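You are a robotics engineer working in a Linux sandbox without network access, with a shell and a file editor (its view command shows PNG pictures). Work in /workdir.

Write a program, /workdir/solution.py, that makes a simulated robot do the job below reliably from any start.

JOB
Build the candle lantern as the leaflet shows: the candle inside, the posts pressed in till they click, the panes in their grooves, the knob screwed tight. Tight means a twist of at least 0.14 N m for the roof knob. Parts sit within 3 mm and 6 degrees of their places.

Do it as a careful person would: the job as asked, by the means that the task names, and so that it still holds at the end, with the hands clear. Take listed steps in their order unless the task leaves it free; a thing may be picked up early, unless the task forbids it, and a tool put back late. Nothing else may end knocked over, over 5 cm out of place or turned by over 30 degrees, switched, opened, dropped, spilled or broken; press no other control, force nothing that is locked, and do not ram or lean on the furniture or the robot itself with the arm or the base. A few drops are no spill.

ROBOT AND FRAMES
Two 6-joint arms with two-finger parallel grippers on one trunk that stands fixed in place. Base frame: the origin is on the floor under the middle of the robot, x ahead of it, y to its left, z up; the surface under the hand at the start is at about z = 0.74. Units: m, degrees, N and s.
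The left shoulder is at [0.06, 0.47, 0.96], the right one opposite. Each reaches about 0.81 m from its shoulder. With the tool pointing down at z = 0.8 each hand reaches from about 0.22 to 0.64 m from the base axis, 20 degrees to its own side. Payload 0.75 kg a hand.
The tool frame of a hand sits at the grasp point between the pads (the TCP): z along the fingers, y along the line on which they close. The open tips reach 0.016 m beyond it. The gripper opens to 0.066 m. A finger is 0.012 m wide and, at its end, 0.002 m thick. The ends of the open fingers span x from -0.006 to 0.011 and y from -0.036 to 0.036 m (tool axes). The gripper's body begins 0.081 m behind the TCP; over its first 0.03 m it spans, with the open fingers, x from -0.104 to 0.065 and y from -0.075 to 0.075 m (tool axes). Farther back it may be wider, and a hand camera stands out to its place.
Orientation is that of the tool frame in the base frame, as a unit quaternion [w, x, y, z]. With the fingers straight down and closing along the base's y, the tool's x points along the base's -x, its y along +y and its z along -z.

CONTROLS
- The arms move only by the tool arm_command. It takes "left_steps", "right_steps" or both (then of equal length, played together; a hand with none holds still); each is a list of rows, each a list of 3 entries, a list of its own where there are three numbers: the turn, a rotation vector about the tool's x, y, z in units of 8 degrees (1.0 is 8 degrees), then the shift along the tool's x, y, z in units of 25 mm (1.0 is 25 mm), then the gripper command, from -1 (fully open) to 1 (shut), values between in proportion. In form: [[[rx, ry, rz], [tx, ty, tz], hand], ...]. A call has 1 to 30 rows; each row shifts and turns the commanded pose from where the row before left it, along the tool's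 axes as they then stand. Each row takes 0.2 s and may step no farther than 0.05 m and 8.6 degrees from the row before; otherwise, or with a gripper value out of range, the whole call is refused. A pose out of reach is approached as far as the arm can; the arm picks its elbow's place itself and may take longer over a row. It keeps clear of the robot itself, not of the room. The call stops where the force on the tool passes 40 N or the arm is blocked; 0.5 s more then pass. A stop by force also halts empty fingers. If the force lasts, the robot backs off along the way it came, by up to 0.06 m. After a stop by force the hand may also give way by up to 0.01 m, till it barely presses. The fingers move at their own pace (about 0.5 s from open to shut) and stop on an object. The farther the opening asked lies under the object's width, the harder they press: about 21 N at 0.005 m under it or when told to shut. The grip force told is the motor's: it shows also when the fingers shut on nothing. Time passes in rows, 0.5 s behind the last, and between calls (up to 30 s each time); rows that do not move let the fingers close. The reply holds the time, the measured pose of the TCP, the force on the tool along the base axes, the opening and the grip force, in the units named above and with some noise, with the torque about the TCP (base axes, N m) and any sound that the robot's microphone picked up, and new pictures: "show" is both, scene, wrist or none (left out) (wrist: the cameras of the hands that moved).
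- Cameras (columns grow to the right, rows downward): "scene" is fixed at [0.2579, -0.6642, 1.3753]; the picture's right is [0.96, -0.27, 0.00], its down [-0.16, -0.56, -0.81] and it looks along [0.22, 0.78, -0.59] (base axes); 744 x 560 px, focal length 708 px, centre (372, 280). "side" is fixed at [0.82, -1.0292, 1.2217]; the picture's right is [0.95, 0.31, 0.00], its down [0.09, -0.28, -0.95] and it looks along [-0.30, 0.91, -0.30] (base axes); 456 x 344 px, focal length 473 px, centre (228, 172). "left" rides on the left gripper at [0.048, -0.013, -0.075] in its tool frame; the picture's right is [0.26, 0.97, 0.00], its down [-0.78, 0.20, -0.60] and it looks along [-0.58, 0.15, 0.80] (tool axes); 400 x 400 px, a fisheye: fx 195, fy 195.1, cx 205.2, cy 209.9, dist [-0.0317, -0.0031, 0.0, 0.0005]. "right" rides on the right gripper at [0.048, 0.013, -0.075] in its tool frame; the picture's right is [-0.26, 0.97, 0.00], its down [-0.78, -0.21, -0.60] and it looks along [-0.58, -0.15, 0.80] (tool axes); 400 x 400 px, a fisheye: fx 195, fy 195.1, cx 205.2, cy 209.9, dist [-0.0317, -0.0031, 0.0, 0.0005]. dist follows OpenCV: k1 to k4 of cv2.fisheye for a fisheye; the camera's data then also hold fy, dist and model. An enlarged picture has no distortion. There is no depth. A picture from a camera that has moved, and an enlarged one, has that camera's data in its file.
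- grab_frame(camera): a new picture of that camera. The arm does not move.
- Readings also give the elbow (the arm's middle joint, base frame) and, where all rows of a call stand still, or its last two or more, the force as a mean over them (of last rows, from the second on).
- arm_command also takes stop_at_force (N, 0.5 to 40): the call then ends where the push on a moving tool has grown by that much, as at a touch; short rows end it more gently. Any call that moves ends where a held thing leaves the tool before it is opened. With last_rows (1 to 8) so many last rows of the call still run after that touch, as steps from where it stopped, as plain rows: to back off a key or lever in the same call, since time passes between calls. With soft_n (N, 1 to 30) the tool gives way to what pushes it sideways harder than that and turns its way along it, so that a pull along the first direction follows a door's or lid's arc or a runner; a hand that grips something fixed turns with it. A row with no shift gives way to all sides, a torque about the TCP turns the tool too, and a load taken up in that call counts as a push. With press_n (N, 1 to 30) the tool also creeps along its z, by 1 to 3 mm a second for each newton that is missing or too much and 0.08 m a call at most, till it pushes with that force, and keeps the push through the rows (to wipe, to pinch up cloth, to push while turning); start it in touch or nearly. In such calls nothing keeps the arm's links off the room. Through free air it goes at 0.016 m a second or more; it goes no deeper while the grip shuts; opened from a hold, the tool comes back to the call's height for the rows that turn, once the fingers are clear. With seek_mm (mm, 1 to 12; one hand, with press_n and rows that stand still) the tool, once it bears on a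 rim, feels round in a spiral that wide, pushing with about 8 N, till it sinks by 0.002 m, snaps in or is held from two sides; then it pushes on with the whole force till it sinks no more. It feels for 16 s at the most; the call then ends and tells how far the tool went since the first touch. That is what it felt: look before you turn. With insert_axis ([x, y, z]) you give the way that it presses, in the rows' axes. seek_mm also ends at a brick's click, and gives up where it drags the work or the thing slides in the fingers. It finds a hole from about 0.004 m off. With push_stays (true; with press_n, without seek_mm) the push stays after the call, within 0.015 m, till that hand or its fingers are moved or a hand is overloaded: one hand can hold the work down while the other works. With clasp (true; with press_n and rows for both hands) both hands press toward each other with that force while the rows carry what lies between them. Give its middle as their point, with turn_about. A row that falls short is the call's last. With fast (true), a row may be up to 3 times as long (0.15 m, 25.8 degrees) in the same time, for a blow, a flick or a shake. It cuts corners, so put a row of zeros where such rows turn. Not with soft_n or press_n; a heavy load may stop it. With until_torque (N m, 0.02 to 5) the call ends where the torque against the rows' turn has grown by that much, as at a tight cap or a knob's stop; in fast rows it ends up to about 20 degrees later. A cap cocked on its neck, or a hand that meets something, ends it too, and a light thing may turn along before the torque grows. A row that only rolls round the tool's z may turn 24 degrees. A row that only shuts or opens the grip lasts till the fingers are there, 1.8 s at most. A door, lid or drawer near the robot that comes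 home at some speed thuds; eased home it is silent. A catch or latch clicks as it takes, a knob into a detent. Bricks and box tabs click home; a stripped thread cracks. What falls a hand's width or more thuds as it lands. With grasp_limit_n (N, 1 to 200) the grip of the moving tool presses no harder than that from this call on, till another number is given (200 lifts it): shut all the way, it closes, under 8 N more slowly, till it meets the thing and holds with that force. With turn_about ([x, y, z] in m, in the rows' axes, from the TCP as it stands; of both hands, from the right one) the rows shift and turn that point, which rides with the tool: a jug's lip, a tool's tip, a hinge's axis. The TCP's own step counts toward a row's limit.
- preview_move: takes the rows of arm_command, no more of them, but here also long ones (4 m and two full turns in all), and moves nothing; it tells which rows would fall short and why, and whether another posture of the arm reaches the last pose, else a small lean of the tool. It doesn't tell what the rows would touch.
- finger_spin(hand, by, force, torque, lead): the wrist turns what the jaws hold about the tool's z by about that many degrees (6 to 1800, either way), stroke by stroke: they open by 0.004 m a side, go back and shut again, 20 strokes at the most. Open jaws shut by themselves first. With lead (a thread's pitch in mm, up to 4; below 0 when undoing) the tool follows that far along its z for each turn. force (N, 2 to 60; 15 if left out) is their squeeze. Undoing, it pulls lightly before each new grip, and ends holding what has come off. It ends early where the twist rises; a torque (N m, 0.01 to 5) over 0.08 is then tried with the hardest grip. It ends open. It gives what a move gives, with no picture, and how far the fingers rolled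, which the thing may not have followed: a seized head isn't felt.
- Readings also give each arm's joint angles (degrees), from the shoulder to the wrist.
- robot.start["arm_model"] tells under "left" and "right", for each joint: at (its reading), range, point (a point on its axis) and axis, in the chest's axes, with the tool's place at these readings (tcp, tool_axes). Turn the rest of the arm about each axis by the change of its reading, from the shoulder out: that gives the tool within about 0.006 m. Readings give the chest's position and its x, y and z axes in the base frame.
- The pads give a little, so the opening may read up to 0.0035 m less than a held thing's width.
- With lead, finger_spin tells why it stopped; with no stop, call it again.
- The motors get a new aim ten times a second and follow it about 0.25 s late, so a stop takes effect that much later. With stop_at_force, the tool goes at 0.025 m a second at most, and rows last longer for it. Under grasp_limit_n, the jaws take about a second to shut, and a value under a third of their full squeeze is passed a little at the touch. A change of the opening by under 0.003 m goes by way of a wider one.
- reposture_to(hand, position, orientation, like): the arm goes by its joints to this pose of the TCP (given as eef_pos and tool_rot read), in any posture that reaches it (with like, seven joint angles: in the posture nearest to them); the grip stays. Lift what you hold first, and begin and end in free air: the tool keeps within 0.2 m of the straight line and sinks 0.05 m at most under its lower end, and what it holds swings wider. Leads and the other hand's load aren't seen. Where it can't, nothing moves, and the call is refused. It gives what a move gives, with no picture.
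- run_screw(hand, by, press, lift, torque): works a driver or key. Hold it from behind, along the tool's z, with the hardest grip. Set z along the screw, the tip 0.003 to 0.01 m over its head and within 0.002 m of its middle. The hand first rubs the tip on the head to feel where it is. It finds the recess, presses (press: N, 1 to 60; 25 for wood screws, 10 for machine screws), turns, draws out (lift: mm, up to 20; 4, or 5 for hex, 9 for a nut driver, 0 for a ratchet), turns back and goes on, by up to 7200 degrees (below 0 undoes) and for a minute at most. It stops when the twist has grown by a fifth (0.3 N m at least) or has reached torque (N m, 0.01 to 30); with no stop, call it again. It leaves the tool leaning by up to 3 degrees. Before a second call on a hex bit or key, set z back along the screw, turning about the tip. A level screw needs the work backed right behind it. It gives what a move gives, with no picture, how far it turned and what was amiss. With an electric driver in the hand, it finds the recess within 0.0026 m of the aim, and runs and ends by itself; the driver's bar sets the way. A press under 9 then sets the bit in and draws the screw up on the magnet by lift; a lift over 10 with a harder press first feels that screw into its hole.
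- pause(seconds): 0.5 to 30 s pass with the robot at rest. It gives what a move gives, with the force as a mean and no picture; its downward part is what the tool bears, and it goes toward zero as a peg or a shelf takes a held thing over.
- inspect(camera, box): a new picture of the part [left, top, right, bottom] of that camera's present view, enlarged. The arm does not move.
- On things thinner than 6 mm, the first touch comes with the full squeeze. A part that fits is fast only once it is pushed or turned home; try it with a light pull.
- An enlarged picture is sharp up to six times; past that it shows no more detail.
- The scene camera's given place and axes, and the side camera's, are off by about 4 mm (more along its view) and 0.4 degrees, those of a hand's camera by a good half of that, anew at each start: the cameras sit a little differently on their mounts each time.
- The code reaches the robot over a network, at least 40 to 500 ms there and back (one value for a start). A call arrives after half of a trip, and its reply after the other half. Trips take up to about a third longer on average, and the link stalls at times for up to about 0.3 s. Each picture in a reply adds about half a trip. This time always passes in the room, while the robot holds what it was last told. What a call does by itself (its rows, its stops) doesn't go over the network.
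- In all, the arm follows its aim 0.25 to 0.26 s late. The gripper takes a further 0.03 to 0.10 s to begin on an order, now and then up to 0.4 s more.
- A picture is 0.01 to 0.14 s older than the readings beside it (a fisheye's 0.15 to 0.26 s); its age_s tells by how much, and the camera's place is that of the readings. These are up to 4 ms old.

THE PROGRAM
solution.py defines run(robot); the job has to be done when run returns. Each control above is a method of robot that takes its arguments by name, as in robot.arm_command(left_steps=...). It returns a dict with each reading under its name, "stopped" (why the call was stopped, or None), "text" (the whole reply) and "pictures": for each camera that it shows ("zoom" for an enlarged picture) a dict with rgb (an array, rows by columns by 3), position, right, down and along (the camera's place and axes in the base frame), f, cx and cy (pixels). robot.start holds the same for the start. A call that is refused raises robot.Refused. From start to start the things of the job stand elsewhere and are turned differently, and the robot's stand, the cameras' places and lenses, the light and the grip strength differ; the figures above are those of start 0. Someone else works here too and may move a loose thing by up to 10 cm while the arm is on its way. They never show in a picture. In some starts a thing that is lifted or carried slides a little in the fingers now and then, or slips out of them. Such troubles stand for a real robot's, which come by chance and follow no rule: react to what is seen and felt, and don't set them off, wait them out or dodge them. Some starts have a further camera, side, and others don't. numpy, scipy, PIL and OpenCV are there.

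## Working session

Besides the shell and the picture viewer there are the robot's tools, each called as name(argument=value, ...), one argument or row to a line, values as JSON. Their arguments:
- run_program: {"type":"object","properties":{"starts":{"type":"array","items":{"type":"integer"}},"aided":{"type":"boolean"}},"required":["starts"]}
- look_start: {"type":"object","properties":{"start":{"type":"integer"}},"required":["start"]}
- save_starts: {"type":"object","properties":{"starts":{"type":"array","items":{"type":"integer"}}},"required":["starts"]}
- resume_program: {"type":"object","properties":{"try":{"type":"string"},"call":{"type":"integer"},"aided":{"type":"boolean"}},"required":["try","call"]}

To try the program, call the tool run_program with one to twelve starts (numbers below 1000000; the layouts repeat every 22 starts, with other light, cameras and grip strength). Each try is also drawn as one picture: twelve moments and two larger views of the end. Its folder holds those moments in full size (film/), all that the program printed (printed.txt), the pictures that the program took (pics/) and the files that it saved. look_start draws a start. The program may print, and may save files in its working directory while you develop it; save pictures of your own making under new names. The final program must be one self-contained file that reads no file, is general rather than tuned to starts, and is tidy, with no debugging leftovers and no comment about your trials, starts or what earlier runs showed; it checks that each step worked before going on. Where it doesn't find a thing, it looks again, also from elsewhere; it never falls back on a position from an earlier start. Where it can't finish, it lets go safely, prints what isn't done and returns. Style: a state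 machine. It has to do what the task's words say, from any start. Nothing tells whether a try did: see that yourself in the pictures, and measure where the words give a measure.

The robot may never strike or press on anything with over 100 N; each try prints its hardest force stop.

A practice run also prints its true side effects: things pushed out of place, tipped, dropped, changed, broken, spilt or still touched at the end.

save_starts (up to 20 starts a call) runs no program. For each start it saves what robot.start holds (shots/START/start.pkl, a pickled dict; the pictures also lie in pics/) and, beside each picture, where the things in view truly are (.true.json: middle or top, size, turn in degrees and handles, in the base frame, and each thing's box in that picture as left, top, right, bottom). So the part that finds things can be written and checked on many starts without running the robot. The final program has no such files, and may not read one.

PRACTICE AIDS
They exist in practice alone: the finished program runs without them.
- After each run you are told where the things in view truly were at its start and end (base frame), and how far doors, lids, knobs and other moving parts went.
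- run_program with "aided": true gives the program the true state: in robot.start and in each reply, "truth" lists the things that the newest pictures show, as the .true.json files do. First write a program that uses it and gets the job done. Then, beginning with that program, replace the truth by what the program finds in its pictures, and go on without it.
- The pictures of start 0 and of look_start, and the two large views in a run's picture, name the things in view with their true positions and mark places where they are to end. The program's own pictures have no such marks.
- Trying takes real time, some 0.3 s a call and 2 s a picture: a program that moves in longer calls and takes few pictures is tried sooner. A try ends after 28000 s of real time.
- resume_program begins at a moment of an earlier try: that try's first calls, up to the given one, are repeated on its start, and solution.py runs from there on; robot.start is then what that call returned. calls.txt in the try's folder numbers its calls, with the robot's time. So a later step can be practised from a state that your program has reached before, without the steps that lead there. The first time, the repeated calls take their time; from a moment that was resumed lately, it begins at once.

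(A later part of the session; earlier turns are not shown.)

run_program(
  starts=[71,70,72,73,75,76,77,78,79,80,82,83],
  aided=true,
)

```text
start 71: the program ran to its end; ended at 1132 s after 597 calls; force stops 0; side effects: none; picture: runs/037_start71/film.png
truly, at the start (base frame, m): lantern base middle [0.505, 0.039, 0.752], turned -151.0 degrees; candle socket middle [0.314, 0.103, 0.748], turned 56.0 degrees; red pillar candle middle [0.34, -0.104, 0.771], turned 91.0 degrees; amber glass pane middle [0.502, 0.232, 0.796], turned -104.0 degrees; amber glass pane middle [0.543, 0.221, 0.796], turned -104.0 degrees; amber glass pane middle [0.582, 0.211, 0.796], turned -104.0 degrees; amber glass pane middle [0.618, 0.202, 0.796], turned -104.0 degrees; top frame middle [0.445, -0.162, 0.746], turned -100.0 degrees; lantern roof middle [0.599, -0.193, 0.772], turned -86.0 degrees; lantern post middle [0.301, 0.251, 0.809], turned -98.0 degrees; lantern post middle [0.293, 0.192, 0.809], turned -98.0 degrees; lantern post middle [0.361, 0.243, 0.809], turned -98.0 degrees; lantern post middle [0.353, 0.184, 0.809], turned -98.0 degrees; roof knob middle [0.355, -0.025, 0.751], turned 180.0 degrees; post rack middle [0.327, 0.217, 0.75], turned -98.0 degrees; pane rack middle [0.561, 0.216, 0.752], turned -104.0 degrees
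truly, at the end (base frame, m): lantern base middle [0.436, 0.09, 0.752], turned 166.0 degrees; candle socket middle [0.436, 0.09, 0.768], turned 4.0 degrees; red pillar candle middle [0.436, 0.09, 0.794], turned 173.0 degrees; amber glass pane middle [0.479, 0.079, 0.814], turned -105.0 degrees; amber glass pane middle [0.426, 0.047, 0.814], turned -14.0 degrees; amber glass pane middle [0.447, 0.132, 0.814], turned -14.0 degrees; amber glass pane middle [0.394, 0.1, 0.814], turned -104.0 degrees; top frame middle [0.436, 0.09, 0.872], turned -15.0 degrees; lantern roof middle [0.437, 0.09, 0.903], turned -106.0 degrees; lantern post middle [0.468, 0.036, 0.814], turned -104.0 degrees; lantern post middle [0.49, 0.122, 0.814], turned -104.0 degrees; lantern post middle [0.383, 0.058, 0.814], turned -104.0 degrees; lantern post middle [0.405, 0.143, 0.814], turned -105.0 degrees; roof knob middle [0.437, 0.09, 0.938], turned 95.0 degrees; post rack middle [0.323, 0.221, 0.75], turned -98.0 degrees; blue t-shirt middle [0.528, -0.8, 0.742], its own corners (two of the hem, then the upper outer ends) [[0.297, -0.967, 0.742], [0.297, -0.634, 0.742], [0.643, -0.548, 0.743], [0.643, -1.052, 0.743]], the middle of its top edge [0.731, -0.8, 0.742], 100% lying open
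retry: post 1
retry: pane 1
END filled 13 calls 597 t 1131.7 cpu 94

start 70: the program ran to its end; ended at 1098 s after 568 calls; force stops 0; side effects: none; picture: runs/037_start70/film.png
truly, at the start (base frame, m): lantern base middle [0.364, 0.06, 0.752], turned -180.0 degrees; candle socket middle [0.506, -0.01, 0.748], turned -16.0 degrees; red pillar candle middle [0.335, -0.086, 0.771], turned 21.0 degrees; amber glass pane middle [0.477, 0.213, 0.796], turned -94.0 degrees; amber glass pane middle [0.519, 0.21, 0.796], turned -94.0 degrees; amber glass pane middle [0.559, 0.207, 0.796], turned -94.0 degrees; amber glass pane middle [0.596, 0.205, 0.796], turned -94.0 degrees; top frame middle [0.444, -0.13, 0.746], turned 4.0 degrees; lantern roof middle [0.591, -0.169, 0.772], turned -87.0 degrees; lantern post middle [0.345, 0.225, 0.809], turned -90.0 degrees; lantern post middle [0.345, 0.165, 0.809], turned -90.0 degrees; lantern post middle [0.405, 0.225, 0.809], turned -90.0 degrees; lantern post middle [0.405, 0.165, 0.809], turned -90.0 degrees; roof knob middle [0.619, 0.105, 0.751], turned -24.0 degrees; pane rack middle [0.538, 0.209, 0.752], turned -94.0 degrees; post rack middle [0.375, 0.195, 0.75], turned -90.0 degrees
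truly, at the end (base frame, m): lantern base middle [0.364, 0.061, 0.752], turned -180.0 degrees; candle socket middle [0.364, 0.062, 0.768], turned -28.0 degrees; red pillar candle middle [0.364, 0.062, 0.794], turned -22.0 degrees; amber glass pane middle [0.365, 0.016, 0.814], turned 0.0 degrees; amber glass pane middle [0.407, 0.062, 0.814], turned -90.0 degrees; amber glass pane middle [0.32, 0.06, 0.814], turned -90.0 degrees; amber glass pane middle [0.363, 0.104, 0.814], turned 0.0 degrees; top frame middle [0.363, 0.062, 0.872], turned 90.0 degrees; lantern roof middle [0.363, 0.062, 0.903], turned 0.0 degrees; lantern post middle [0.408, 0.017, 0.814], turned -180.0 degrees; lantern post middle [0.32, 0.017, 0.814], turned -90.0 degrees; lantern post middle [0.407, 0.105, 0.814], turned -180.0 degrees; lantern post middle [0.319, 0.105, 0.814], turned -179.0 degrees; roof knob middle [0.363, 0.062, 0.938], turned 147.0 degrees; post rack middle [0.373, 0.197, 0.75], turned -90.0 degrees; blue t-shirt middle [0.529, -0.8, 0.742], its own corners (two of the hem, then the upper outer ends) [[0.297, -0.966, 0.742], [0.297, -0.633, 0.742], [0.643, -0.547, 0.743], [0.644, -1.052, 0.743]], the middle of its top edge [0.731, -0.8, 0.742], 100% lying open
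carry: the right arm stopped in row 10 (right hand): the held thing left the tool
END filled 13 calls 568 t 1097.5 cpu 90

start 72: the program ran to its end; ended at 1229 s after 654 calls; force stops 0; side effects: none; picture: runs/037_start72/film.png
truly, at the start (base frame, m): lantern base middle [0.494, 0.034, 0.752], turned -107.0 degrees; candle socket middle [0.35, 0.016, 0.748], turned 13.0 degrees; red pillar candle middle [0.328, -0.055, 0.771], turned 171.0 degrees; amber glass pane middle [0.534, 0.21, 0.796], turned -97.0 degrees; amber glass pane middle [0.577, 0.205, 0.796], turned -97.0 degrees; amber glass pane middle [0.617, 0.2, 0.796], turned -97.0 degrees; amber glass pane middle [0.653, 0.195, 0.796], turned -97.0 degrees; top frame middle [0.447, -0.14, 0.746], turned -81.0 degrees; lantern roof middle [0.595, -0.132, 0.772], turned -94.0 degrees; lantern post middle [0.296, 0.173, 0.809], turned -87.0 degrees; lantern post middle [0.299, 0.113, 0.809], turned -87.0 degrees; lantern post middle [0.356, 0.176, 0.809], turned -87.0 degrees; lantern post middle [0.359, 0.116, 0.809], turned -87.0 degrees; roof knob middle [0.572, -0.236, 0.751], turned -74.0 degrees; post rack middle [0.327, 0.144, 0.75], turned -87.0 degrees; pane rack middle [0.595, 0.202, 0.752], turned -97.0 degrees
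truly, at the end (base frame, m): lantern base middle [0.433, 0.083, 0.752], turned -107.0 degrees; candle socket middle [0.433, 0.083, 0.768], turned -25.0 degrees; red pillar candle middle [0.433, 0.082, 0.794], turned -133.0 degrees; amber glass pane middle [0.475, 0.07, 0.814], turned -107.0 degrees; amber glass pane middle [0.42, 0.04, 0.814], turned -17.0 degrees; amber glass pane middle [0.446, 0.124, 0.814], turned -17.0 degrees; amber glass pane middle [0.391, 0.095, 0.814], turned -107.0 degrees; top frame middle [0.433, 0.083, 0.872], turned -108.0 degrees; lantern roof middle [0.433, 0.083, 0.903], turned -19.0 degrees; lantern post middle [0.462, 0.028, 0.814], turned -17.0 degrees; lantern post middle [0.378, 0.054, 0.814], turned -18.0 degrees; lantern post middle [0.488, 0.112, 0.814], turned -107.0 degrees; lantern post middle [0.404, 0.138, 0.814], turned -17.0 degrees; roof knob middle [0.433, 0.083, 0.938], turned -168.0 degrees; blue t-shirt middle [0.528, -0.8, 0.742], its own corners (two of the hem, then the upper outer ends) [[0.297, -0.967, 0.742], [0.297, -0.634, 0.742], [0.643, -0.548, 0.743], [0.643, -1.052, 0.743]], the middle of its top edge [0.731, -0.8, 0.742], 100% lying open; post rack middle [0.299, 0.16, 0.75], turned -93.0 degrees
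screw: the knob is not on its stud
audit: the roof is out of its seat
END filled 13 calls 654 t 1228.7 cpu 106

start 73: the program ran to its end; ended at 1441 s after 769 calls; force stops 0; side effects: none; picture: runs/037_start73/film.png
truly, at the start (base frame, m): lantern base middle [0.405, -0.007, 0.752], turned 4.0 degrees; candle socket middle [0.285, -0.062, 0.748], turned 171.0 degrees; red pillar candle middle [0.309, -0.195, 0.771], turned 155.0 degrees; amber glass pane middle [0.536, 0.175, 0.796], turned -92.0 degrees; amber glass pane middle [0.579, 0.174, 0.796], turned -92.0 degrees; amber glass pane middle [0.619, 0.173, 0.796], turned -92.0 degrees; amber glass pane middle [0.656, 0.172, 0.796], turned -92.0 degrees; top frame middle [0.447, -0.195, 0.746], turned -175.0 degrees; lantern roof middle [0.606, -0.075, 0.772], turned 71.0 degrees; lantern post middle [0.353, 0.205, 0.809], turned -125.0 degrees; lantern post middle [0.319, 0.156, 0.809], turned -125.0 degrees; lantern post middle [0.402, 0.171, 0.809], turned -125.0 degrees; lantern post middle [0.368, 0.122, 0.809], turned -125.0 degrees; roof knob middle [0.61, 0.077, 0.751], turned -123.0 degrees; post rack middle [0.36, 0.163, 0.75], turned -125.0 degrees; pane rack middle [0.597, 0.174, 0.752], turned -92.0 degrees
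truly, at the end (base frame, m): lantern base middle [0.328, -0.015, 0.752], turned -14.0 degrees; candle socket middle [0.328, -0.014, 0.768], turned 158.0 degrees; red pillar candle middle [0.328, -0.014, 0.794], turned 179.0 degrees; amber glass pane middle [0.317, -0.058, 0.814], turned -14.0 degrees; amber glass pane middle [0.37, -0.026, 0.814], turned -104.0 degrees; amber glass pane middle [0.285, -0.003, 0.814], turned -104.0 degrees; amber glass pane middle [0.338, 0.029, 0.814], turned -14.0 degrees; top frame middle [0.328, -0.014, 0.872], turned -104.0 degrees; lantern roof middle [0.328, -0.014, 0.903], turned 75.0 degrees; lantern post middle [0.36, -0.068, 0.814], turned -104.0 degrees; lantern post middle [0.274, -0.047, 0.814], turned 166.0 degrees; lantern post middle [0.381, 0.017, 0.814], turned -104.0 degrees; lantern post middle [0.296, 0.039, 0.814], turned 166.0 degrees; roof knob middle [0.328, -0.014, 0.938], turned -28.0 degrees; post rack middle [0.36, 0.164, 0.75], turned -125.0 degrees
retry: candle 1
align: the pane does not come to rest over its place
fetch: the hand does not get to the pane
retry: roof 1
END filled 13 calls 769 t 1440.6 cpu 103

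start 75: the program ran to its end; ended at 1321 s after 670 calls; force stops 0; side effects: none; picture: runs/037_start75/film.png
truly, at the start (base frame, m): lantern base middle [0.559, 0.034, 0.752], turned -102.0 degrees; candle socket middle [0.405, 0.002, 0.748], turned -180.0 degrees; red pillar candle middle [0.36, 0.232, 0.771], turned 172.0 degrees; amber glass pane middle [0.502, 0.212, 0.796], turned -93.0 degrees; amber glass pane middle [0.545, 0.21, 0.796], turned -93.0 degrees; amber glass pane middle [0.585, 0.208, 0.796], turned -93.0 degrees; amber glass pane middle [0.622, 0.205, 0.796], turned -93.0 degrees; top frame middle [0.477, -0.181, 0.746], turned -88.0 degrees; lantern roof middle [0.61, -0.164, 0.772], turned 91.0 degrees; lantern post middle [0.38, 0.149, 0.809], turned -93.0 degrees; lantern post middle [0.377, 0.089, 0.809], turned -93.0 degrees; lantern post middle [0.44, 0.146, 0.809], turned -93.0 degrees; lantern post middle [0.437, 0.086, 0.809], turned -93.0 degrees; roof knob middle [0.357, -0.204, 0.751], turned 133.0 degrees; post rack middle [0.408, 0.117, 0.75], turned -93.0 degrees; pane rack middle [0.563, 0.209, 0.752], turned -93.0 degrees
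truly, at the end (base frame, m): lantern base middle [0.319, 0.001, 0.752], turned -102.0 degrees; candle socket middle [0.319, 0.002, 0.768], turned -29.0 degrees; red pillar candle middle [0.319, 0.002, 0.794], turned 179.0 degrees; amber glass pane middle [0.309, -0.041, 0.814], turned -12.0 degrees; amber glass pane middle [0.362, -0.009, 0.814], turned -103.0 degrees; amber glass pane middle [0.276, 0.01, 0.814], turned -102.0 degrees; amber glass pane middle [0.329, 0.043, 0.814], turned -13.0 degrees; top frame middle [0.319, 0.0, 0.872], turned -13.0 degrees; lantern roof middle [0.319, 0.0, 0.903], turned 77.0 degrees; lantern post middle [0.353, -0.052, 0.814], turned -103.0 degrees; lantern post middle [0.372, 0.034, 0.814], turned -12.0 degrees; lantern post middle [0.267, -0.033, 0.814], turned 168.0 degrees; lantern post middle [0.286, 0.053, 0.814], turned -103.0 degrees; roof knob middle [0.319, 0.0, 0.938], turned -61.0 degrees; blue t-shirt middle [0.528, -0.8, 0.742], its own corners (two of the hem, then the upper outer ends) [[0.297, -0.967, 0.742], [0.297, -0.634, 0.742], [0.643, -0.548, 0.743], [0.643, -1.052, 0.743]], the middle of its top edge [0.731, -0.8, 0.742], 100% lying open; folded blue t-shirt middle [0.462, -0.395, 0.771], turned -89.0 degrees
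fetch: the socket is not where it was
align: the pane does not come to rest over its place
align: the pane does not come to rest over its place
END filled 13 calls 670 t 1321.0 cpu 95

start 76: the program ran to its end; ended at 1583 s after 699 calls; force stops 0; side effects: none; picture: runs/037_start76/film.png
truly, at the start (base frame, m): lantern base middle [0.573, 0.035, 0.752], turned 176.0 degrees; candle socket middle [0.429, 0.078, 0.748], turned 54.0 degrees; red pillar candle middle [0.353, 0.055, 0.771], turned 30.0 degrees; amber glass pane middle [0.513, 0.257, 0.796], turned -109.0 degrees; amber glass pane middle [0.554, 0.243, 0.796], turned -109.0 degrees; amber glass pane middle [0.591, 0.23, 0.796], turned -109.0 degrees; amber glass pane middle [0.627, 0.218, 0.796], turned -109.0 degrees; top frame middle [0.346, -0.083, 0.746], turned -77.0 degrees; lantern roof middle [0.605, -0.116, 0.772], turned -93.0 degrees; lantern post middle [0.303, 0.226, 0.809], turned -87.0 degrees; lantern post middle [0.306, 0.166, 0.809], turned -87.0 degrees; lantern post middle [0.363, 0.229, 0.809], turned -87.0 degrees; lantern post middle [0.366, 0.169, 0.809], turned -87.0 degrees; roof knob middle [0.331, -0.24, 0.751], turned -142.0 degrees; post rack middle [0.334, 0.198, 0.75], turned -87.0 degrees; pane rack middle [0.571, 0.237, 0.752], turned -109.0 degrees
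truly, at the end (base frame, m): lantern base middle [0.392, 0.084, 0.752], turned -170.0 degrees; candle socket middle [0.393, 0.084, 0.768], turned 108.0 degrees; red pillar candle middle [0.393, 0.083, 0.794], turned 42.0 degrees; amber glass pane middle [0.4, 0.04, 0.814], turned 10.0 degrees; amber glass pane middle [0.436, 0.092, 0.814], turned -80.0 degrees; amber glass pane middle [0.348, 0.076, 0.814], turned -79.0 degrees; amber glass pane middle [0.385, 0.127, 0.814], turned 10.0 degrees; top frame middle [0.393, 0.084, 0.872], turned 10.0 degrees; lantern roof middle [0.393, 0.085, 0.903], turned 10.0 degrees; lantern post middle [0.443, 0.048, 0.814], turned -169.0 degrees; lantern post middle [0.357, 0.032, 0.814], turned -169.0 degrees; lantern post middle [0.427, 0.135, 0.814], turned -169.0 degrees; lantern post middle [0.341, 0.119, 0.814], turned -169.0 degrees; roof knob middle [0.286, -0.025, 0.754], turned 179.0 degrees; post rack middle [0.334, 0.232, 0.75], turned -94.0 degrees; blue t-shirt middle [0.528, -0.8, 0.742], its own corners (two of the hem, then the upper outer ends) [[0.297, -0.967, 0.742], [0.297, -0.634, 0.742], [0.643, -0.548, 0.743], [0.643, -1.052, 0.743]], the middle of its top edge [0.731, -0.8, 0.742], 100% lying open
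align: the knob has left the fingers
fetch: the knob is not where it was
fetch: the knob is not where it was
not done: knob
END filled 12 calls 699 t 1582.5 cpu 111

start 77: the program ran to its end; ended at 1109 s after 559 calls; force stops 0; side effects: none; picture: runs/037_start77/film.png
truly, at the start (base frame, m): lantern base middle [0.497, 0.036, 0.752], turned 17.0 degrees; candle socket middle [0.289, 0.06, 0.748], turned -154.0 degrees; red pillar candle middle [0.343, -0.07, 0.771], turned -114.0 degrees; amber glass pane middle [0.475, 0.251, 0.796], turned -109.0 degrees; amber glass pane middle [0.515, 0.237, 0.796], turned -109.0 degrees; amber glass pane middle [0.553, 0.224, 0.796], turned -109.0 degrees; amber glass pane middle [0.588, 0.212, 0.796], turned -109.0 degrees; top frame middle [0.445, -0.157, 0.746], turned -86.0 degrees; lantern roof middle [0.585, -0.137, 0.772], turned -86.0 degrees; lantern post middle [0.32, 0.267, 0.809], turned -109.0 degrees; lantern post middle [0.301, 0.211, 0.809], turned -109.0 degrees; lantern post middle [0.377, 0.247, 0.809], turned -109.0 degrees; lantern post middle [0.357, 0.191, 0.809], turned -109.0 degrees; roof knob middle [0.621, 0.056, 0.751], turned 113.0 degrees; post rack middle [0.339, 0.229, 0.75], turned -109.0 degrees; pane rack middle [0.533, 0.231, 0.752], turned -109.0 degrees
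truly, at the end (base frame, m): lantern base middle [0.406, 0.079, 0.752], turned 17.0 degrees; candle socket middle [0.407, 0.079, 0.768], turned -161.0 degrees; red pillar candle middle [0.407, 0.078, 0.794], turned -66.0 degrees; amber glass pane middle [0.419, 0.038, 0.814], turned 17.0 degrees; amber glass pane middle [0.448, 0.093, 0.814], turned -73.0 degrees; amber glass pane middle [0.364, 0.066, 0.814], turned -73.0 degrees; amber glass pane middle [0.393, 0.121, 0.814], turned 17.0 degrees; top frame middle [0.406, 0.08, 0.872], turned -73.0 degrees; lantern roof middle [0.405, 0.08, 0.903], turned -73.0 degrees; lantern post middle [0.461, 0.05, 0.814], turned -163.0 degrees; lantern post middle [0.377, 0.024, 0.814], turned -163.0 degrees; lantern post middle [0.435, 0.134, 0.814], turned -163.0 degrees; lantern post middle [0.351, 0.108, 0.814], turned -163.0 degrees; roof knob middle [0.405, 0.08, 0.938], turned -132.0 degrees; post rack middle [0.337, 0.23, 0.75], turned -109.0 degrees; blue t-shirt middle [0.528, -0.8, 0.742], its own corners (two of the hem, then the upper outer ends) [[0.297, -0.967, 0.742], [0.297, -0.634, 0.742], [0.643, -0.548, 0.743], [0.643, -1.052, 0.743]], the middle of its top edge [0.731, -0.8, 0.742], 100% lying open
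END filled 13 calls 559 t 1108.2 cpu 86

start 78: the program ran to its end; ended at 1115 s after 568 calls; force stops 0; side effects: none; picture: runs/037_start78/film.png
truly, at the start (base frame, m): lantern base middle [0.502, 0.026, 0.752], turned -136.0 degrees; candle socket middle [0.316, -0.088, 0.748], turned 98.0 degrees; red pillar candle middle [0.339, -0.019, 0.771], turned -60.0 degrees; amber glass pane middle [0.469, 0.241, 0.796], turned -97.0 degrees; amber glass pane middle [0.511, 0.236, 0.796], turned -97.0 degrees; amber glass pane middle [0.551, 0.232, 0.796], turned -97.0 degrees; amber glass pane middle [0.588, 0.227, 0.796], turned -97.0 degrees; top frame middle [0.391, -0.199, 0.746], turned 81.0 degrees; lantern roof middle [0.589, -0.167, 0.772], turned -88.0 degrees; lantern post middle [0.322, 0.239, 0.809], turned -72.0 degrees; lantern post middle [0.34, 0.182, 0.809], turned -72.0 degrees; lantern post middle [0.379, 0.257, 0.809], turned -72.0 degrees; lantern post middle [0.398, 0.2, 0.809], turned -72.0 degrees; roof knob middle [0.631, 0.109, 0.751], turned 47.0 degrees; post rack middle [0.36, 0.22, 0.75], turned -72.0 degrees; pane rack middle [0.53, 0.234, 0.752], turned -97.0 degrees
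truly, at the end (base frame, m): lantern base middle [0.436, 0.083, 0.752], turned -169.0 degrees; candle socket middle [0.436, 0.082, 0.768], turned 38.0 degrees; red pillar candle middle [0.437, 0.082, 0.794], turned -48.0 degrees; amber glass pane middle [0.444, 0.039, 0.814], turned 11.0 degrees; amber glass pane middle [0.48, 0.09, 0.814], turned -79.0 degrees; amber glass pane middle [0.392, 0.074, 0.814], turned -79.0 degrees; amber glass pane middle [0.427, 0.125, 0.814], turned 11.0 degrees; top frame middle [0.436, 0.083, 0.872], turned 10.0 degrees; lantern roof middle [0.436, 0.083, 0.903], turned -81.0 degrees; lantern post middle [0.487, 0.048, 0.814], turned -169.0 degrees; lantern post middle [0.471, 0.134, 0.814], turned -79.0 degrees; lantern post middle [0.401, 0.031, 0.814], turned -79.0 degrees; lantern post middle [0.384, 0.118, 0.814], turned -79.0 degrees; roof knob middle [0.436, 0.083, 0.938], turned -117.0 degrees; post rack middle [0.357, 0.223, 0.75], turned -73.0 degrees; blue t-shirt middle [0.529, -0.8, 0.742], its own corners (two of the hem, then the upper outer ends) [[0.297, -0.966, 0.742], [0.297, -0.633, 0.742], [0.643, -0.547, 0.743], [0.644, -1.052, 0.743]], the middle of its top edge [0.731, -0.8, 0.742], 100% lying open
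drag: the base did not follow
END filled 13 calls 568 t 1115.0 cpu 82

start 79: the program ran to its end; ended at 1219 s after 603 calls; force stops 0; side effects: none; picture: runs/037_start79/film.png
truly, at the start (base frame, m): lantern base middle [0.526, 0.1, 0.752], turned 8.0 degrees; candle socket middle [0.289, -0.032, 0.748], turned -90.0 degrees; red pillar candle middle [0.299, -0.135, 0.771], turned -65.0 degrees; amber glass pane middle [0.436, 0.263, 0.796], turned -86.0 degrees; amber glass pane middle [0.479, 0.266, 0.796], turned -86.0 degrees; amber glass pane middle [0.519, 0.269, 0.796], turned -86.0 degrees; amber glass pane middle [0.556, 0.272, 0.796], turned -86.0 degrees; top frame middle [0.401, -0.106, 0.746], turned -93.0 degrees; lantern roof middle [0.574, -0.124, 0.772], turned -79.0 degrees; lantern post middle [0.303, 0.257, 0.809], turned -90.0 degrees; lantern post middle [0.304, 0.197, 0.809], turned -90.0 degrees; lantern post middle [0.363, 0.257, 0.809], turned -90.0 degrees; lantern post middle [0.364, 0.197, 0.809], turned -90.0 degrees; roof knob middle [0.405, 0.093, 0.751], turned 65.0 degrees; post rack middle [0.333, 0.227, 0.75], turned -90.0 degrees; pane rack middle [0.498, 0.268, 0.752], turned -86.0 degrees
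truly, at the end (base frame, m): lantern base middle [0.4, 0.079, 0.752], turned 10.0 degrees; candle socket middle [0.4, 0.079, 0.768], turned -115.0 degrees; red pillar candle middle [0.4, 0.08, 0.794], turned -122.0 degrees; amber glass pane middle [0.408, 0.035, 0.814], turned 10.0 degrees; amber glass pane middle [0.443, 0.087, 0.814], turned -80.0 degrees; top frame middle [0.399, 0.079, 0.872], turned -170.0 degrees; lantern roof middle [0.399, 0.079, 0.903], turned -80.0 degrees; lantern post middle [0.451, 0.043, 0.814], turned -170.0 degrees; lantern post middle [0.365, 0.027, 0.814], turned -80.0 degrees; lantern post middle [0.435, 0.13, 0.814], turned -170.0 degrees; lantern post middle [0.349, 0.114, 0.814], turned -170.0 degrees; roof knob middle [0.399, 0.079, 0.938], turned -2.0 degrees; blue t-shirt middle [0.479, -0.75, 0.742], its own corners (two of the hem, then the upper outer ends) [[0.247, -0.916, 0.742], [0.247, -0.583, 0.742], [0.593, -0.497, 0.743], [0.593, -1.002, 0.743]], the middle of its top edge [0.681, -0.75, 0.742], 100% lying open; post rack middle [0.329, 0.231, 0.75], turned -89.0 degrees; pane rack middle [0.498, 0.268, 0.752], turned -86.0 degrees; folded blue t-shirt middle [0.412, -0.345, 0.771], turned -89.0 degrees
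retry: post 1
align: the post does not come to rest over its place
END filled 13 calls 603 t 1218.4 cpu 86

start 80: the program ran to its end; ended at 1236 s after 634 calls; force stops 0; side effects: none; picture: runs/037_start80/film.png
truly, at the start (base frame, m): lantern base middle [0.484, 0.031, 0.752], turned -77.0 degrees; candle socket middle [0.296, -0.21, 0.748], turned -68.0 degrees; red pillar candle middle [0.326, 0.07, 0.771], turned -125.0 degrees; amber glass pane middle [0.527, 0.183, 0.796], turned -78.0 degrees; amber glass pane middle [0.568, 0.192, 0.796], turned -78.0 degrees; amber glass pane middle [0.608, 0.2, 0.796], turned -78.0 degrees; amber glass pane middle [0.644, 0.208, 0.796], turned -78.0 degrees; top frame middle [0.439, -0.159, 0.746], turned -96.0 degrees; lantern roof middle [0.601, -0.168, 0.772], turned 175.0 degrees; lantern post middle [0.342, 0.221, 0.809], turned -54.0 degrees; lantern post middle [0.377, 0.172, 0.809], turned -54.0 degrees; lantern post middle [0.39, 0.256, 0.809], turned -54.0 degrees; lantern post middle [0.425, 0.208, 0.809], turned -54.0 degrees; roof knob middle [0.662, 0.094, 0.751], turned -39.0 degrees; post rack middle [0.383, 0.214, 0.75], turned -54.0 degrees; pane rack middle [0.587, 0.196, 0.752], turned -78.0 degrees
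truly, at the end (base frame, m): lantern base middle [0.345, 0.041, 0.752], turned -92.0 degrees; candle socket middle [0.344, 0.041, 0.768], turned -151.0 degrees; red pillar candle middle [0.344, 0.04, 0.794], turned -153.0 degrees; amber glass pane middle [0.344, -0.002, 0.814], turned -1.0 degrees; amber glass pane middle [0.388, 0.041, 0.814], turned -92.0 degrees; amber glass pane middle [0.301, 0.042, 0.814], turned -92.0 degrees; amber glass pane middle [0.346, 0.085, 0.814], turned -2.0 degrees; top frame middle [0.344, 0.042, 0.872], turned -92.0 degrees; lantern roof middle [0.344, 0.042, 0.903], turned 177.0 degrees; lantern post middle [0.388, -0.004, 0.814], turned -92.0 degrees; lantern post middle [0.39, 0.084, 0.814], turned -2.0 degrees; lantern post middle [0.3, -0.001, 0.814], turned -91.0 degrees; lantern post middle [0.302, 0.087, 0.814], turned -92.0 degrees; roof knob middle [0.344, 0.042, 0.938], turned 45.0 degrees; post rack middle [0.38, 0.217, 0.75], turned -55.0 degrees
retry: post 1
align: the pane does not come to rest over its place
END filled 13 calls 634 t 1236.2 cpu 96

start 82: the program ran to its end; ended at 1297 s after 624 calls; force stops 0; side effects: none; picture: runs/037_start82/film.png
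truly, at the start (base frame, m): lantern base middle [0.559, 0.033, 0.752], turned -40.0 degrees; candle socket middle [0.355, -0.005, 0.748], turned -70.0 degrees; red pillar candle middle [0.335, -0.24, 0.771], turned -7.0 degrees; amber glass pane middle [0.47, 0.221, 0.796], turned -87.0 degrees; amber glass pane middle [0.512, 0.223, 0.796], turned -87.0 degrees; amber glass pane middle [0.552, 0.225, 0.796], turned -87.0 degrees; amber glass pane middle [0.589, 0.227, 0.796], turned -87.0 degrees; top frame middle [0.458, -0.154, 0.746], turned 103.0 degrees; lantern roof middle [0.597, -0.14, 0.772], turned -90.0 degrees; lantern post middle [0.343, 0.167, 0.809], turned -125.0 degrees; lantern post middle [0.308, 0.118, 0.809], turned -125.0 degrees; lantern post middle [0.392, 0.132, 0.809], turned -125.0 degrees; lantern post middle [0.357, 0.083, 0.809], turned -125.0 degrees; roof knob middle [0.68, 0.317, 0.751], turned 0.0 degrees; post rack middle [0.35, 0.125, 0.75], turned -125.0 degrees; pane rack middle [0.531, 0.224, 0.752], turned -87.0 degrees
truly, at the end (base frame, m): lantern base middle [0.31, -0.011, 0.752], turned -84.0 degrees; candle socket middle [0.311, -0.011, 0.768], turned -165.0 degrees; red pillar candle middle [0.311, -0.011, 0.794], turned 19.0 degrees; amber glass pane middle [0.354, -0.007, 0.814], turned -84.0 degrees; amber glass pane middle [0.266, -0.015, 0.814], turned -84.0 degrees; amber glass pane middle [0.307, 0.032, 0.814], turned 6.0 degrees; amber glass pane middle [0.314, -0.054, 0.814], turned 6.0 degrees; top frame middle [0.31, -0.011, 0.872], turned -175.0 degrees; lantern roof middle [0.31, -0.011, 0.903], turned -86.0 degrees; lantern post middle [0.359, -0.051, 0.814], turned -174.0 degrees; lantern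 post middle [0.271, -0.059, 0.814], turned -174.0 degrees; lantern post middle [0.35, 0.037, 0.814], turned -174.0 degrees; lantern post middle [0.262, 0.028, 0.814], turned -174.0 degrees; roof knob middle [0.31, -0.011, 0.938], turned 158.0 degrees; blue t-shirt middle [0.529, -0.8, 0.742], its own corners (two of the hem, then the upper outer ends) [[0.297, -0.966, 0.742], [0.297, -0.633, 0.742], [0.643, -0.547, 0.743], [0.644, -1.052, 0.743]], the middle of its top edge [0.731, -0.8, 0.742], 100% lying open; post rack middle [0.349, 0.159, 0.75], turned -118.0 degrees
align: the pane does not come to rest over its place
END filled 13 calls 624 t 1296.3 cpu 89

start 83: the program ran to its end; ended at 1378 s after 619 calls; force stops 0; side effects: none; picture: runs/037_start83/film.png
truly, at the start (base frame, m): lantern base middle [0.447, 0.016, 0.752], turned -98.0 degrees; candle socket middle [0.315, 0.024, 0.748], turned -34.0 degrees; red pillar candle middle [0.3, -0.053, 0.771], turned -44.0 degrees; amber glass pane middle [0.516, 0.21, 0.796], turned -65.0 degrees; amber glass pane middle [0.554, 0.228, 0.796], turned -65.0 degrees; amber glass pane middle [0.591, 0.245, 0.796], turned -65.0 degrees; amber glass pane middle [0.624, 0.26, 0.796], turned -65.0 degrees; top frame middle [0.35, -0.185, 0.746], turned 112.0 degrees; lantern roof middle [0.515, -0.178, 0.772], turned -100.0 degrees; lantern post middle [0.316, 0.253, 0.809], turned -84.0 degrees; lantern post middle [0.323, 0.193, 0.809], turned -84.0 degrees; lantern post middle [0.376, 0.259, 0.809], turned -84.0 degrees; lantern post middle [0.382, 0.2, 0.809], turned -84.0 degrees; roof knob middle [0.614, 0.107, 0.751], turned 46.0 degrees; post rack middle [0.349, 0.226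, 0.75], turned -84.0 degrees; pane rack middle [0.571, 0.236, 0.752], turned -65.0 degrees
truly, at the end (base frame, m): lantern base middle [0.411, 0.09, 0.752], turned -72.0 degrees; candle socket middle [0.412, 0.09, 0.768], turned -42.0 degrees; red pillar candle middle [0.412, 0.09, 0.794], turned -22.0 degrees; amber glass pane middle [0.425, 0.048, 0.814], turned 18.0 degrees; amber glass pane middle [0.454, 0.104, 0.814], turned -72.0 degrees; amber glass pane middle [0.37, 0.076, 0.814], turned -72.0 degrees; amber glass pane middle [0.398, 0.132, 0.814], turned 18.0 degrees; top frame middle [0.411, 0.09, 0.872], turned 108.0 degrees; lantern roof middle [0.411, 0.09, 0.903], turned 16.0 degrees; lantern post middle [0.467, 0.062, 0.814], turned -162.0 degrees; lantern post middle [0.439, 0.146, 0.814], turned -72.0 degrees; lantern post middle [0.383, 0.035, 0.814], turned -162.0 degrees; lantern post middle [0.356, 0.118, 0.814], turned -162.0 degrees; roof knob middle [0.411, 0.09, 0.938], turned -134.0 degrees; post rack middle [0.345, 0.23, 0.75], turned -84.0 degrees; blue t-shirt middle [0.528, -0.8, 0.742], its own corners (two of the hem, then the upper outer ends) [[0.297, -0.967, 0.742], [0.297, -0.634, 0.742], [0.643, -0.548, 0.743], [0.643, -1.052, 0.743]], the middle of its top edge [0.731, -0.8, 0.742], 100% lying open
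align: the pane does not come to rest over its place
retry: frame 1
retry: frame 2
align: the frame does not come to rest over its place
END filled 13 calls 619 t 1376.8 cpu 84
```

```bash
cd /workdir && ls && wc -l src/*.py && cat tmp/fz/log1 | tail -100 && ps aux | grep python | head
```

```text
build.py
dev
montage.py
pics
runs
shots
solution.py
src
start0
tmp
   110 src/10_geometry.py
   286 src/20_shapes.py
   225 src/30_vision.py
   288 src/40_arm.py
   180 src/50_world.py
   108 src/55_find.py
   352 src/60_plan.py
   227 src/70_work.py
   460 src/90_machine.py
  2236 total
102 ok post rack 1.00l; pane rack 0.60l | pane0.07l knob>0.91r 5s
103 ok post rack 1.00l; base 0.90l; pane rack 0.59l | knob>0.39r knob>0.35l 4s
104 ok base 0.61l; pane rack 0.61l | candle>0.99l knob>0.67r knob>0.37l 11s
105 ok base 0.91l |  2s
106 ok post rack 0.99l; base 0.42r; pane rack 0.59l |  7s
107 ok post rack 1.00l; base 0.59l; pane rack 0.56l | candle>1.00r pane0.15l 4s
108 ok post rack 1.00l; base 0.45l; pane rack 0.59l | candle>0.99l socket>0.90r pane0.24l knob>0.37l 10s
109 ok post rack 1.00l; base 0.99l; pane rack 0.59l | pane0.15l roof0.22r knob>0.36l 5s
110 ok base 0.41l | candle>0.87l knob>0.41l 8s
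111 ok base 0.94l; pane rack 0.59l | knob>0.40r knob>0.53r knob>0.74r knob>0.95r knob>0.47l 7s
112 FAIL  | pane0.06l no way found to go on with the knob 3s
113 ok base 0.96l |  1s
114 ok base 0.61r; pane rack 0.51l | knob>0.83r pane0.25l knob>0.94r 9s
115 ok base 0.73l; pane rack 0.60l | socket>0.99l knob>0.61l 8s
116 FAIL  | pane0.15l no way found to go on with the knob 3s
117 ok base 0.51l; pane rack 0.60l | candle>1.00l knob>0.84r 15s
118 ok post rack 0.99l; base 0.68l; pane rack 0.60l | knob>0.93r knob>1.00r knob>0.15l 17s
119 ok base 0.60l | candle>0.84l socket>0.76l knob>0.57r knob>0.14l 77s
120 ok post rack 0.99l; base 0.47r; pane rack 0.59l | candle>1.00r knob>0.73l 52s
121 ok base 0.74l; pane rack 0.61l | socket>0.85l 77s
122 ok base 0.48l | frame>0.99r candle>0.99l socket>0.91r 88s
123 ok post rack 1.00l; base 0.62r; pane rack 0.58l | socket>0.91l knob>0.66r knob>0.11l 7s
124 ok post rack 0.99l; base 0.74l | knob>0.82l 4s
125 ok base 0.21r; pane rack 0.59l | socket>0.75l knob>0.68r 14s
126 ok post rack 1.00l; base 0.67l | knob>0.34l socket>1.00r 9s
127 ok pane rack 0.59l | knob>0.09l 6s
128 ok base 0.70l; pane rack 0.59l | socket>0.86l knob>0.60r 29s
129 ok base 0.80r |  6s
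130 ok base 0.80l; pane rack 0.59l | candle>0.87l knob>0.16r knob>0.22l 14s
131 ok post rack 0.99l; base 0.80l; pane rack 0.60l | pane0.15l 17s
132 ok post rack 1.00l; pane rack 0.59l | pane0.23l knob>0.54r 19s
133 ok base 0.58l; pane rack 0.59l | candle>0.89l knob>0.38l 73s
134 ok base 0.48l | candle>0.91l knob>1.00r knob>0.29l 32s
135 FAIL base 0.70l | candle>0.79l no way found to go on with the socket 5s
136 ok base 0.94r | pane0.15l knob>1.00r knob>0.15l 6s
137 ok base 0.19r; pane rack 0.59l | socket>0.71l 13s
138 FAIL base 0.89l; pane rack 0.61l | socket>0.91r no way found to go on with the knob 10s
139 FAIL base 0.95l | no way found to go on with the socket 1s
140 ok post rack 0.99l; base 0.76l; pane rack 0.59l | knob>0.95r 8s
141 ok base 0.89l; pane rack 0.59l | socket>0.96l knob>0.31r 11s
142 ok base 0.96l; pane rack 0.60l | knob>0.31r knob>0.31r knob>0.34l 8s
143 FAIL post rack 0.99l; base 0.74r | no way found to go on with the knob 5s
144 ok post rack 1.00l; base 0.59r | candle>0.85l knob>0.27l 10s
145 ok post rack 1.00l; base 0.68l; pane rack 0.59l | knob>1.00r 6s
146 ok base 0.52l | frame>0.60l knob>0.12l 10s
147 ok base 0.25l; pane rack 0.59l | socket>1.00l knob>1.00r 10s
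148 ok base 0.80l; pane rack 0.56l | socket>1.00l pane0.22l 8s
149 ok  | pane0.15l 1s
150 ok base 0.96l | socket>1.00r 3s
151 ok base 0.53r; pane rack 0.61l | socket>1.00r knob>0.75r knob>0.12l 9s
152 ok base 0.96l; pane rack 0.59l | knob>0.52l 5s
153 ok base 0.49l; pane rack 0.61l | knob>0.57r knob>0.16l 8s
154 FAIL post rack 1.00l; base 0.62l; pane rack 0.59l | pane0.11l no way found to go on with the knob 7s
155 ok base 1.00l | knob>0.45r 2s
156 ok post rack 1.00l; base 0.88r; pane rack 0.57l | socket>0.75l pane0.15l knob>0.29r knob>0.14l 5s
157 ok base 0.60l; pane rack 0.59l | candle>1.00l knob>0.95r 12s
158 ok post rack 1.00l; base 0.61l; pane rack 0.59l | frame>0.99r socket>0.91r knob>1.00r knob>0.60r 8s
159 ok base 0.39l | frame>0.61l pane0.20l 13s
160 ok base 0.79l | knob>0.26l 2s
161 ok base 0.98l; pane rack 0.59l | socket>1.00l knob>0.96r 9s
162 FAIL base 0.97l | knob>0.38r knob>0.46r knob>0.46r knob>0.46r knob>0.46r knob>0.46r knob>0.46r knob>0.46r knob>0.46r knob>0.46r knob>0.46r knob>0.46r knob>0.46r knob>0.46r knob>0.46r knob>0.46r knob>0.46r knob>0.46r knob>0.46r knob>0.46r GIVE UP 46s
163 ok base 0.51r; pane rack 0.59l | socket>0.87l knob>0.44l 15s
164 ok base 0.99l |  2s
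165 ok post rack 1.00l; base 0.90l; pane rack 0.59l | socket>1.00l knob>0.17l 5s
166 ok post rack 1.00l; base 0.50l; pane rack 0.61l |  8s
167 ok  |  1s
168 FAIL base 0.89r | no way found to go on with the candle 4s
169 ok base 0.97l; pane rack 0.60l | knob>0.39l 8s
170 ok base 0.74l | socket>0.86r knob>0.13l 8s
171 ok pane rack 0.61l | knob>0.42r 1s
172 ok  |  1s
173 ok post rack 1.00l; pane rack 0.54l | pane0.25l knob>0.71r knob>0.16l 5s
174 ok post rack 0.99l; base 0.64l | knob>0.48l 7s
175 ok base 0.76l | knob>0.30l 2s
176 ok post rack 1.00l; base 0.43r; pane rack 0.59l | candle>1.00l knob>0.91r 6s
177 FAIL base 0.71l; pane rack 0.59l | socket>0.81l no way found to go on with the knob 11s
178 ok base 0.56r | candle>1.00r knob>0.15r knob>0.27l 9s
179 ok base 0.49l; pane rack 0.60l | frame>1.00r roof>0.72r candle>0.72l 20s
180 FAIL base 0.90l | socket>1.00r no way found to go on with the knob 7s
agent     8412  0.0  0.0   4320  2632 ?        S    03:42   0:00 grep python
```

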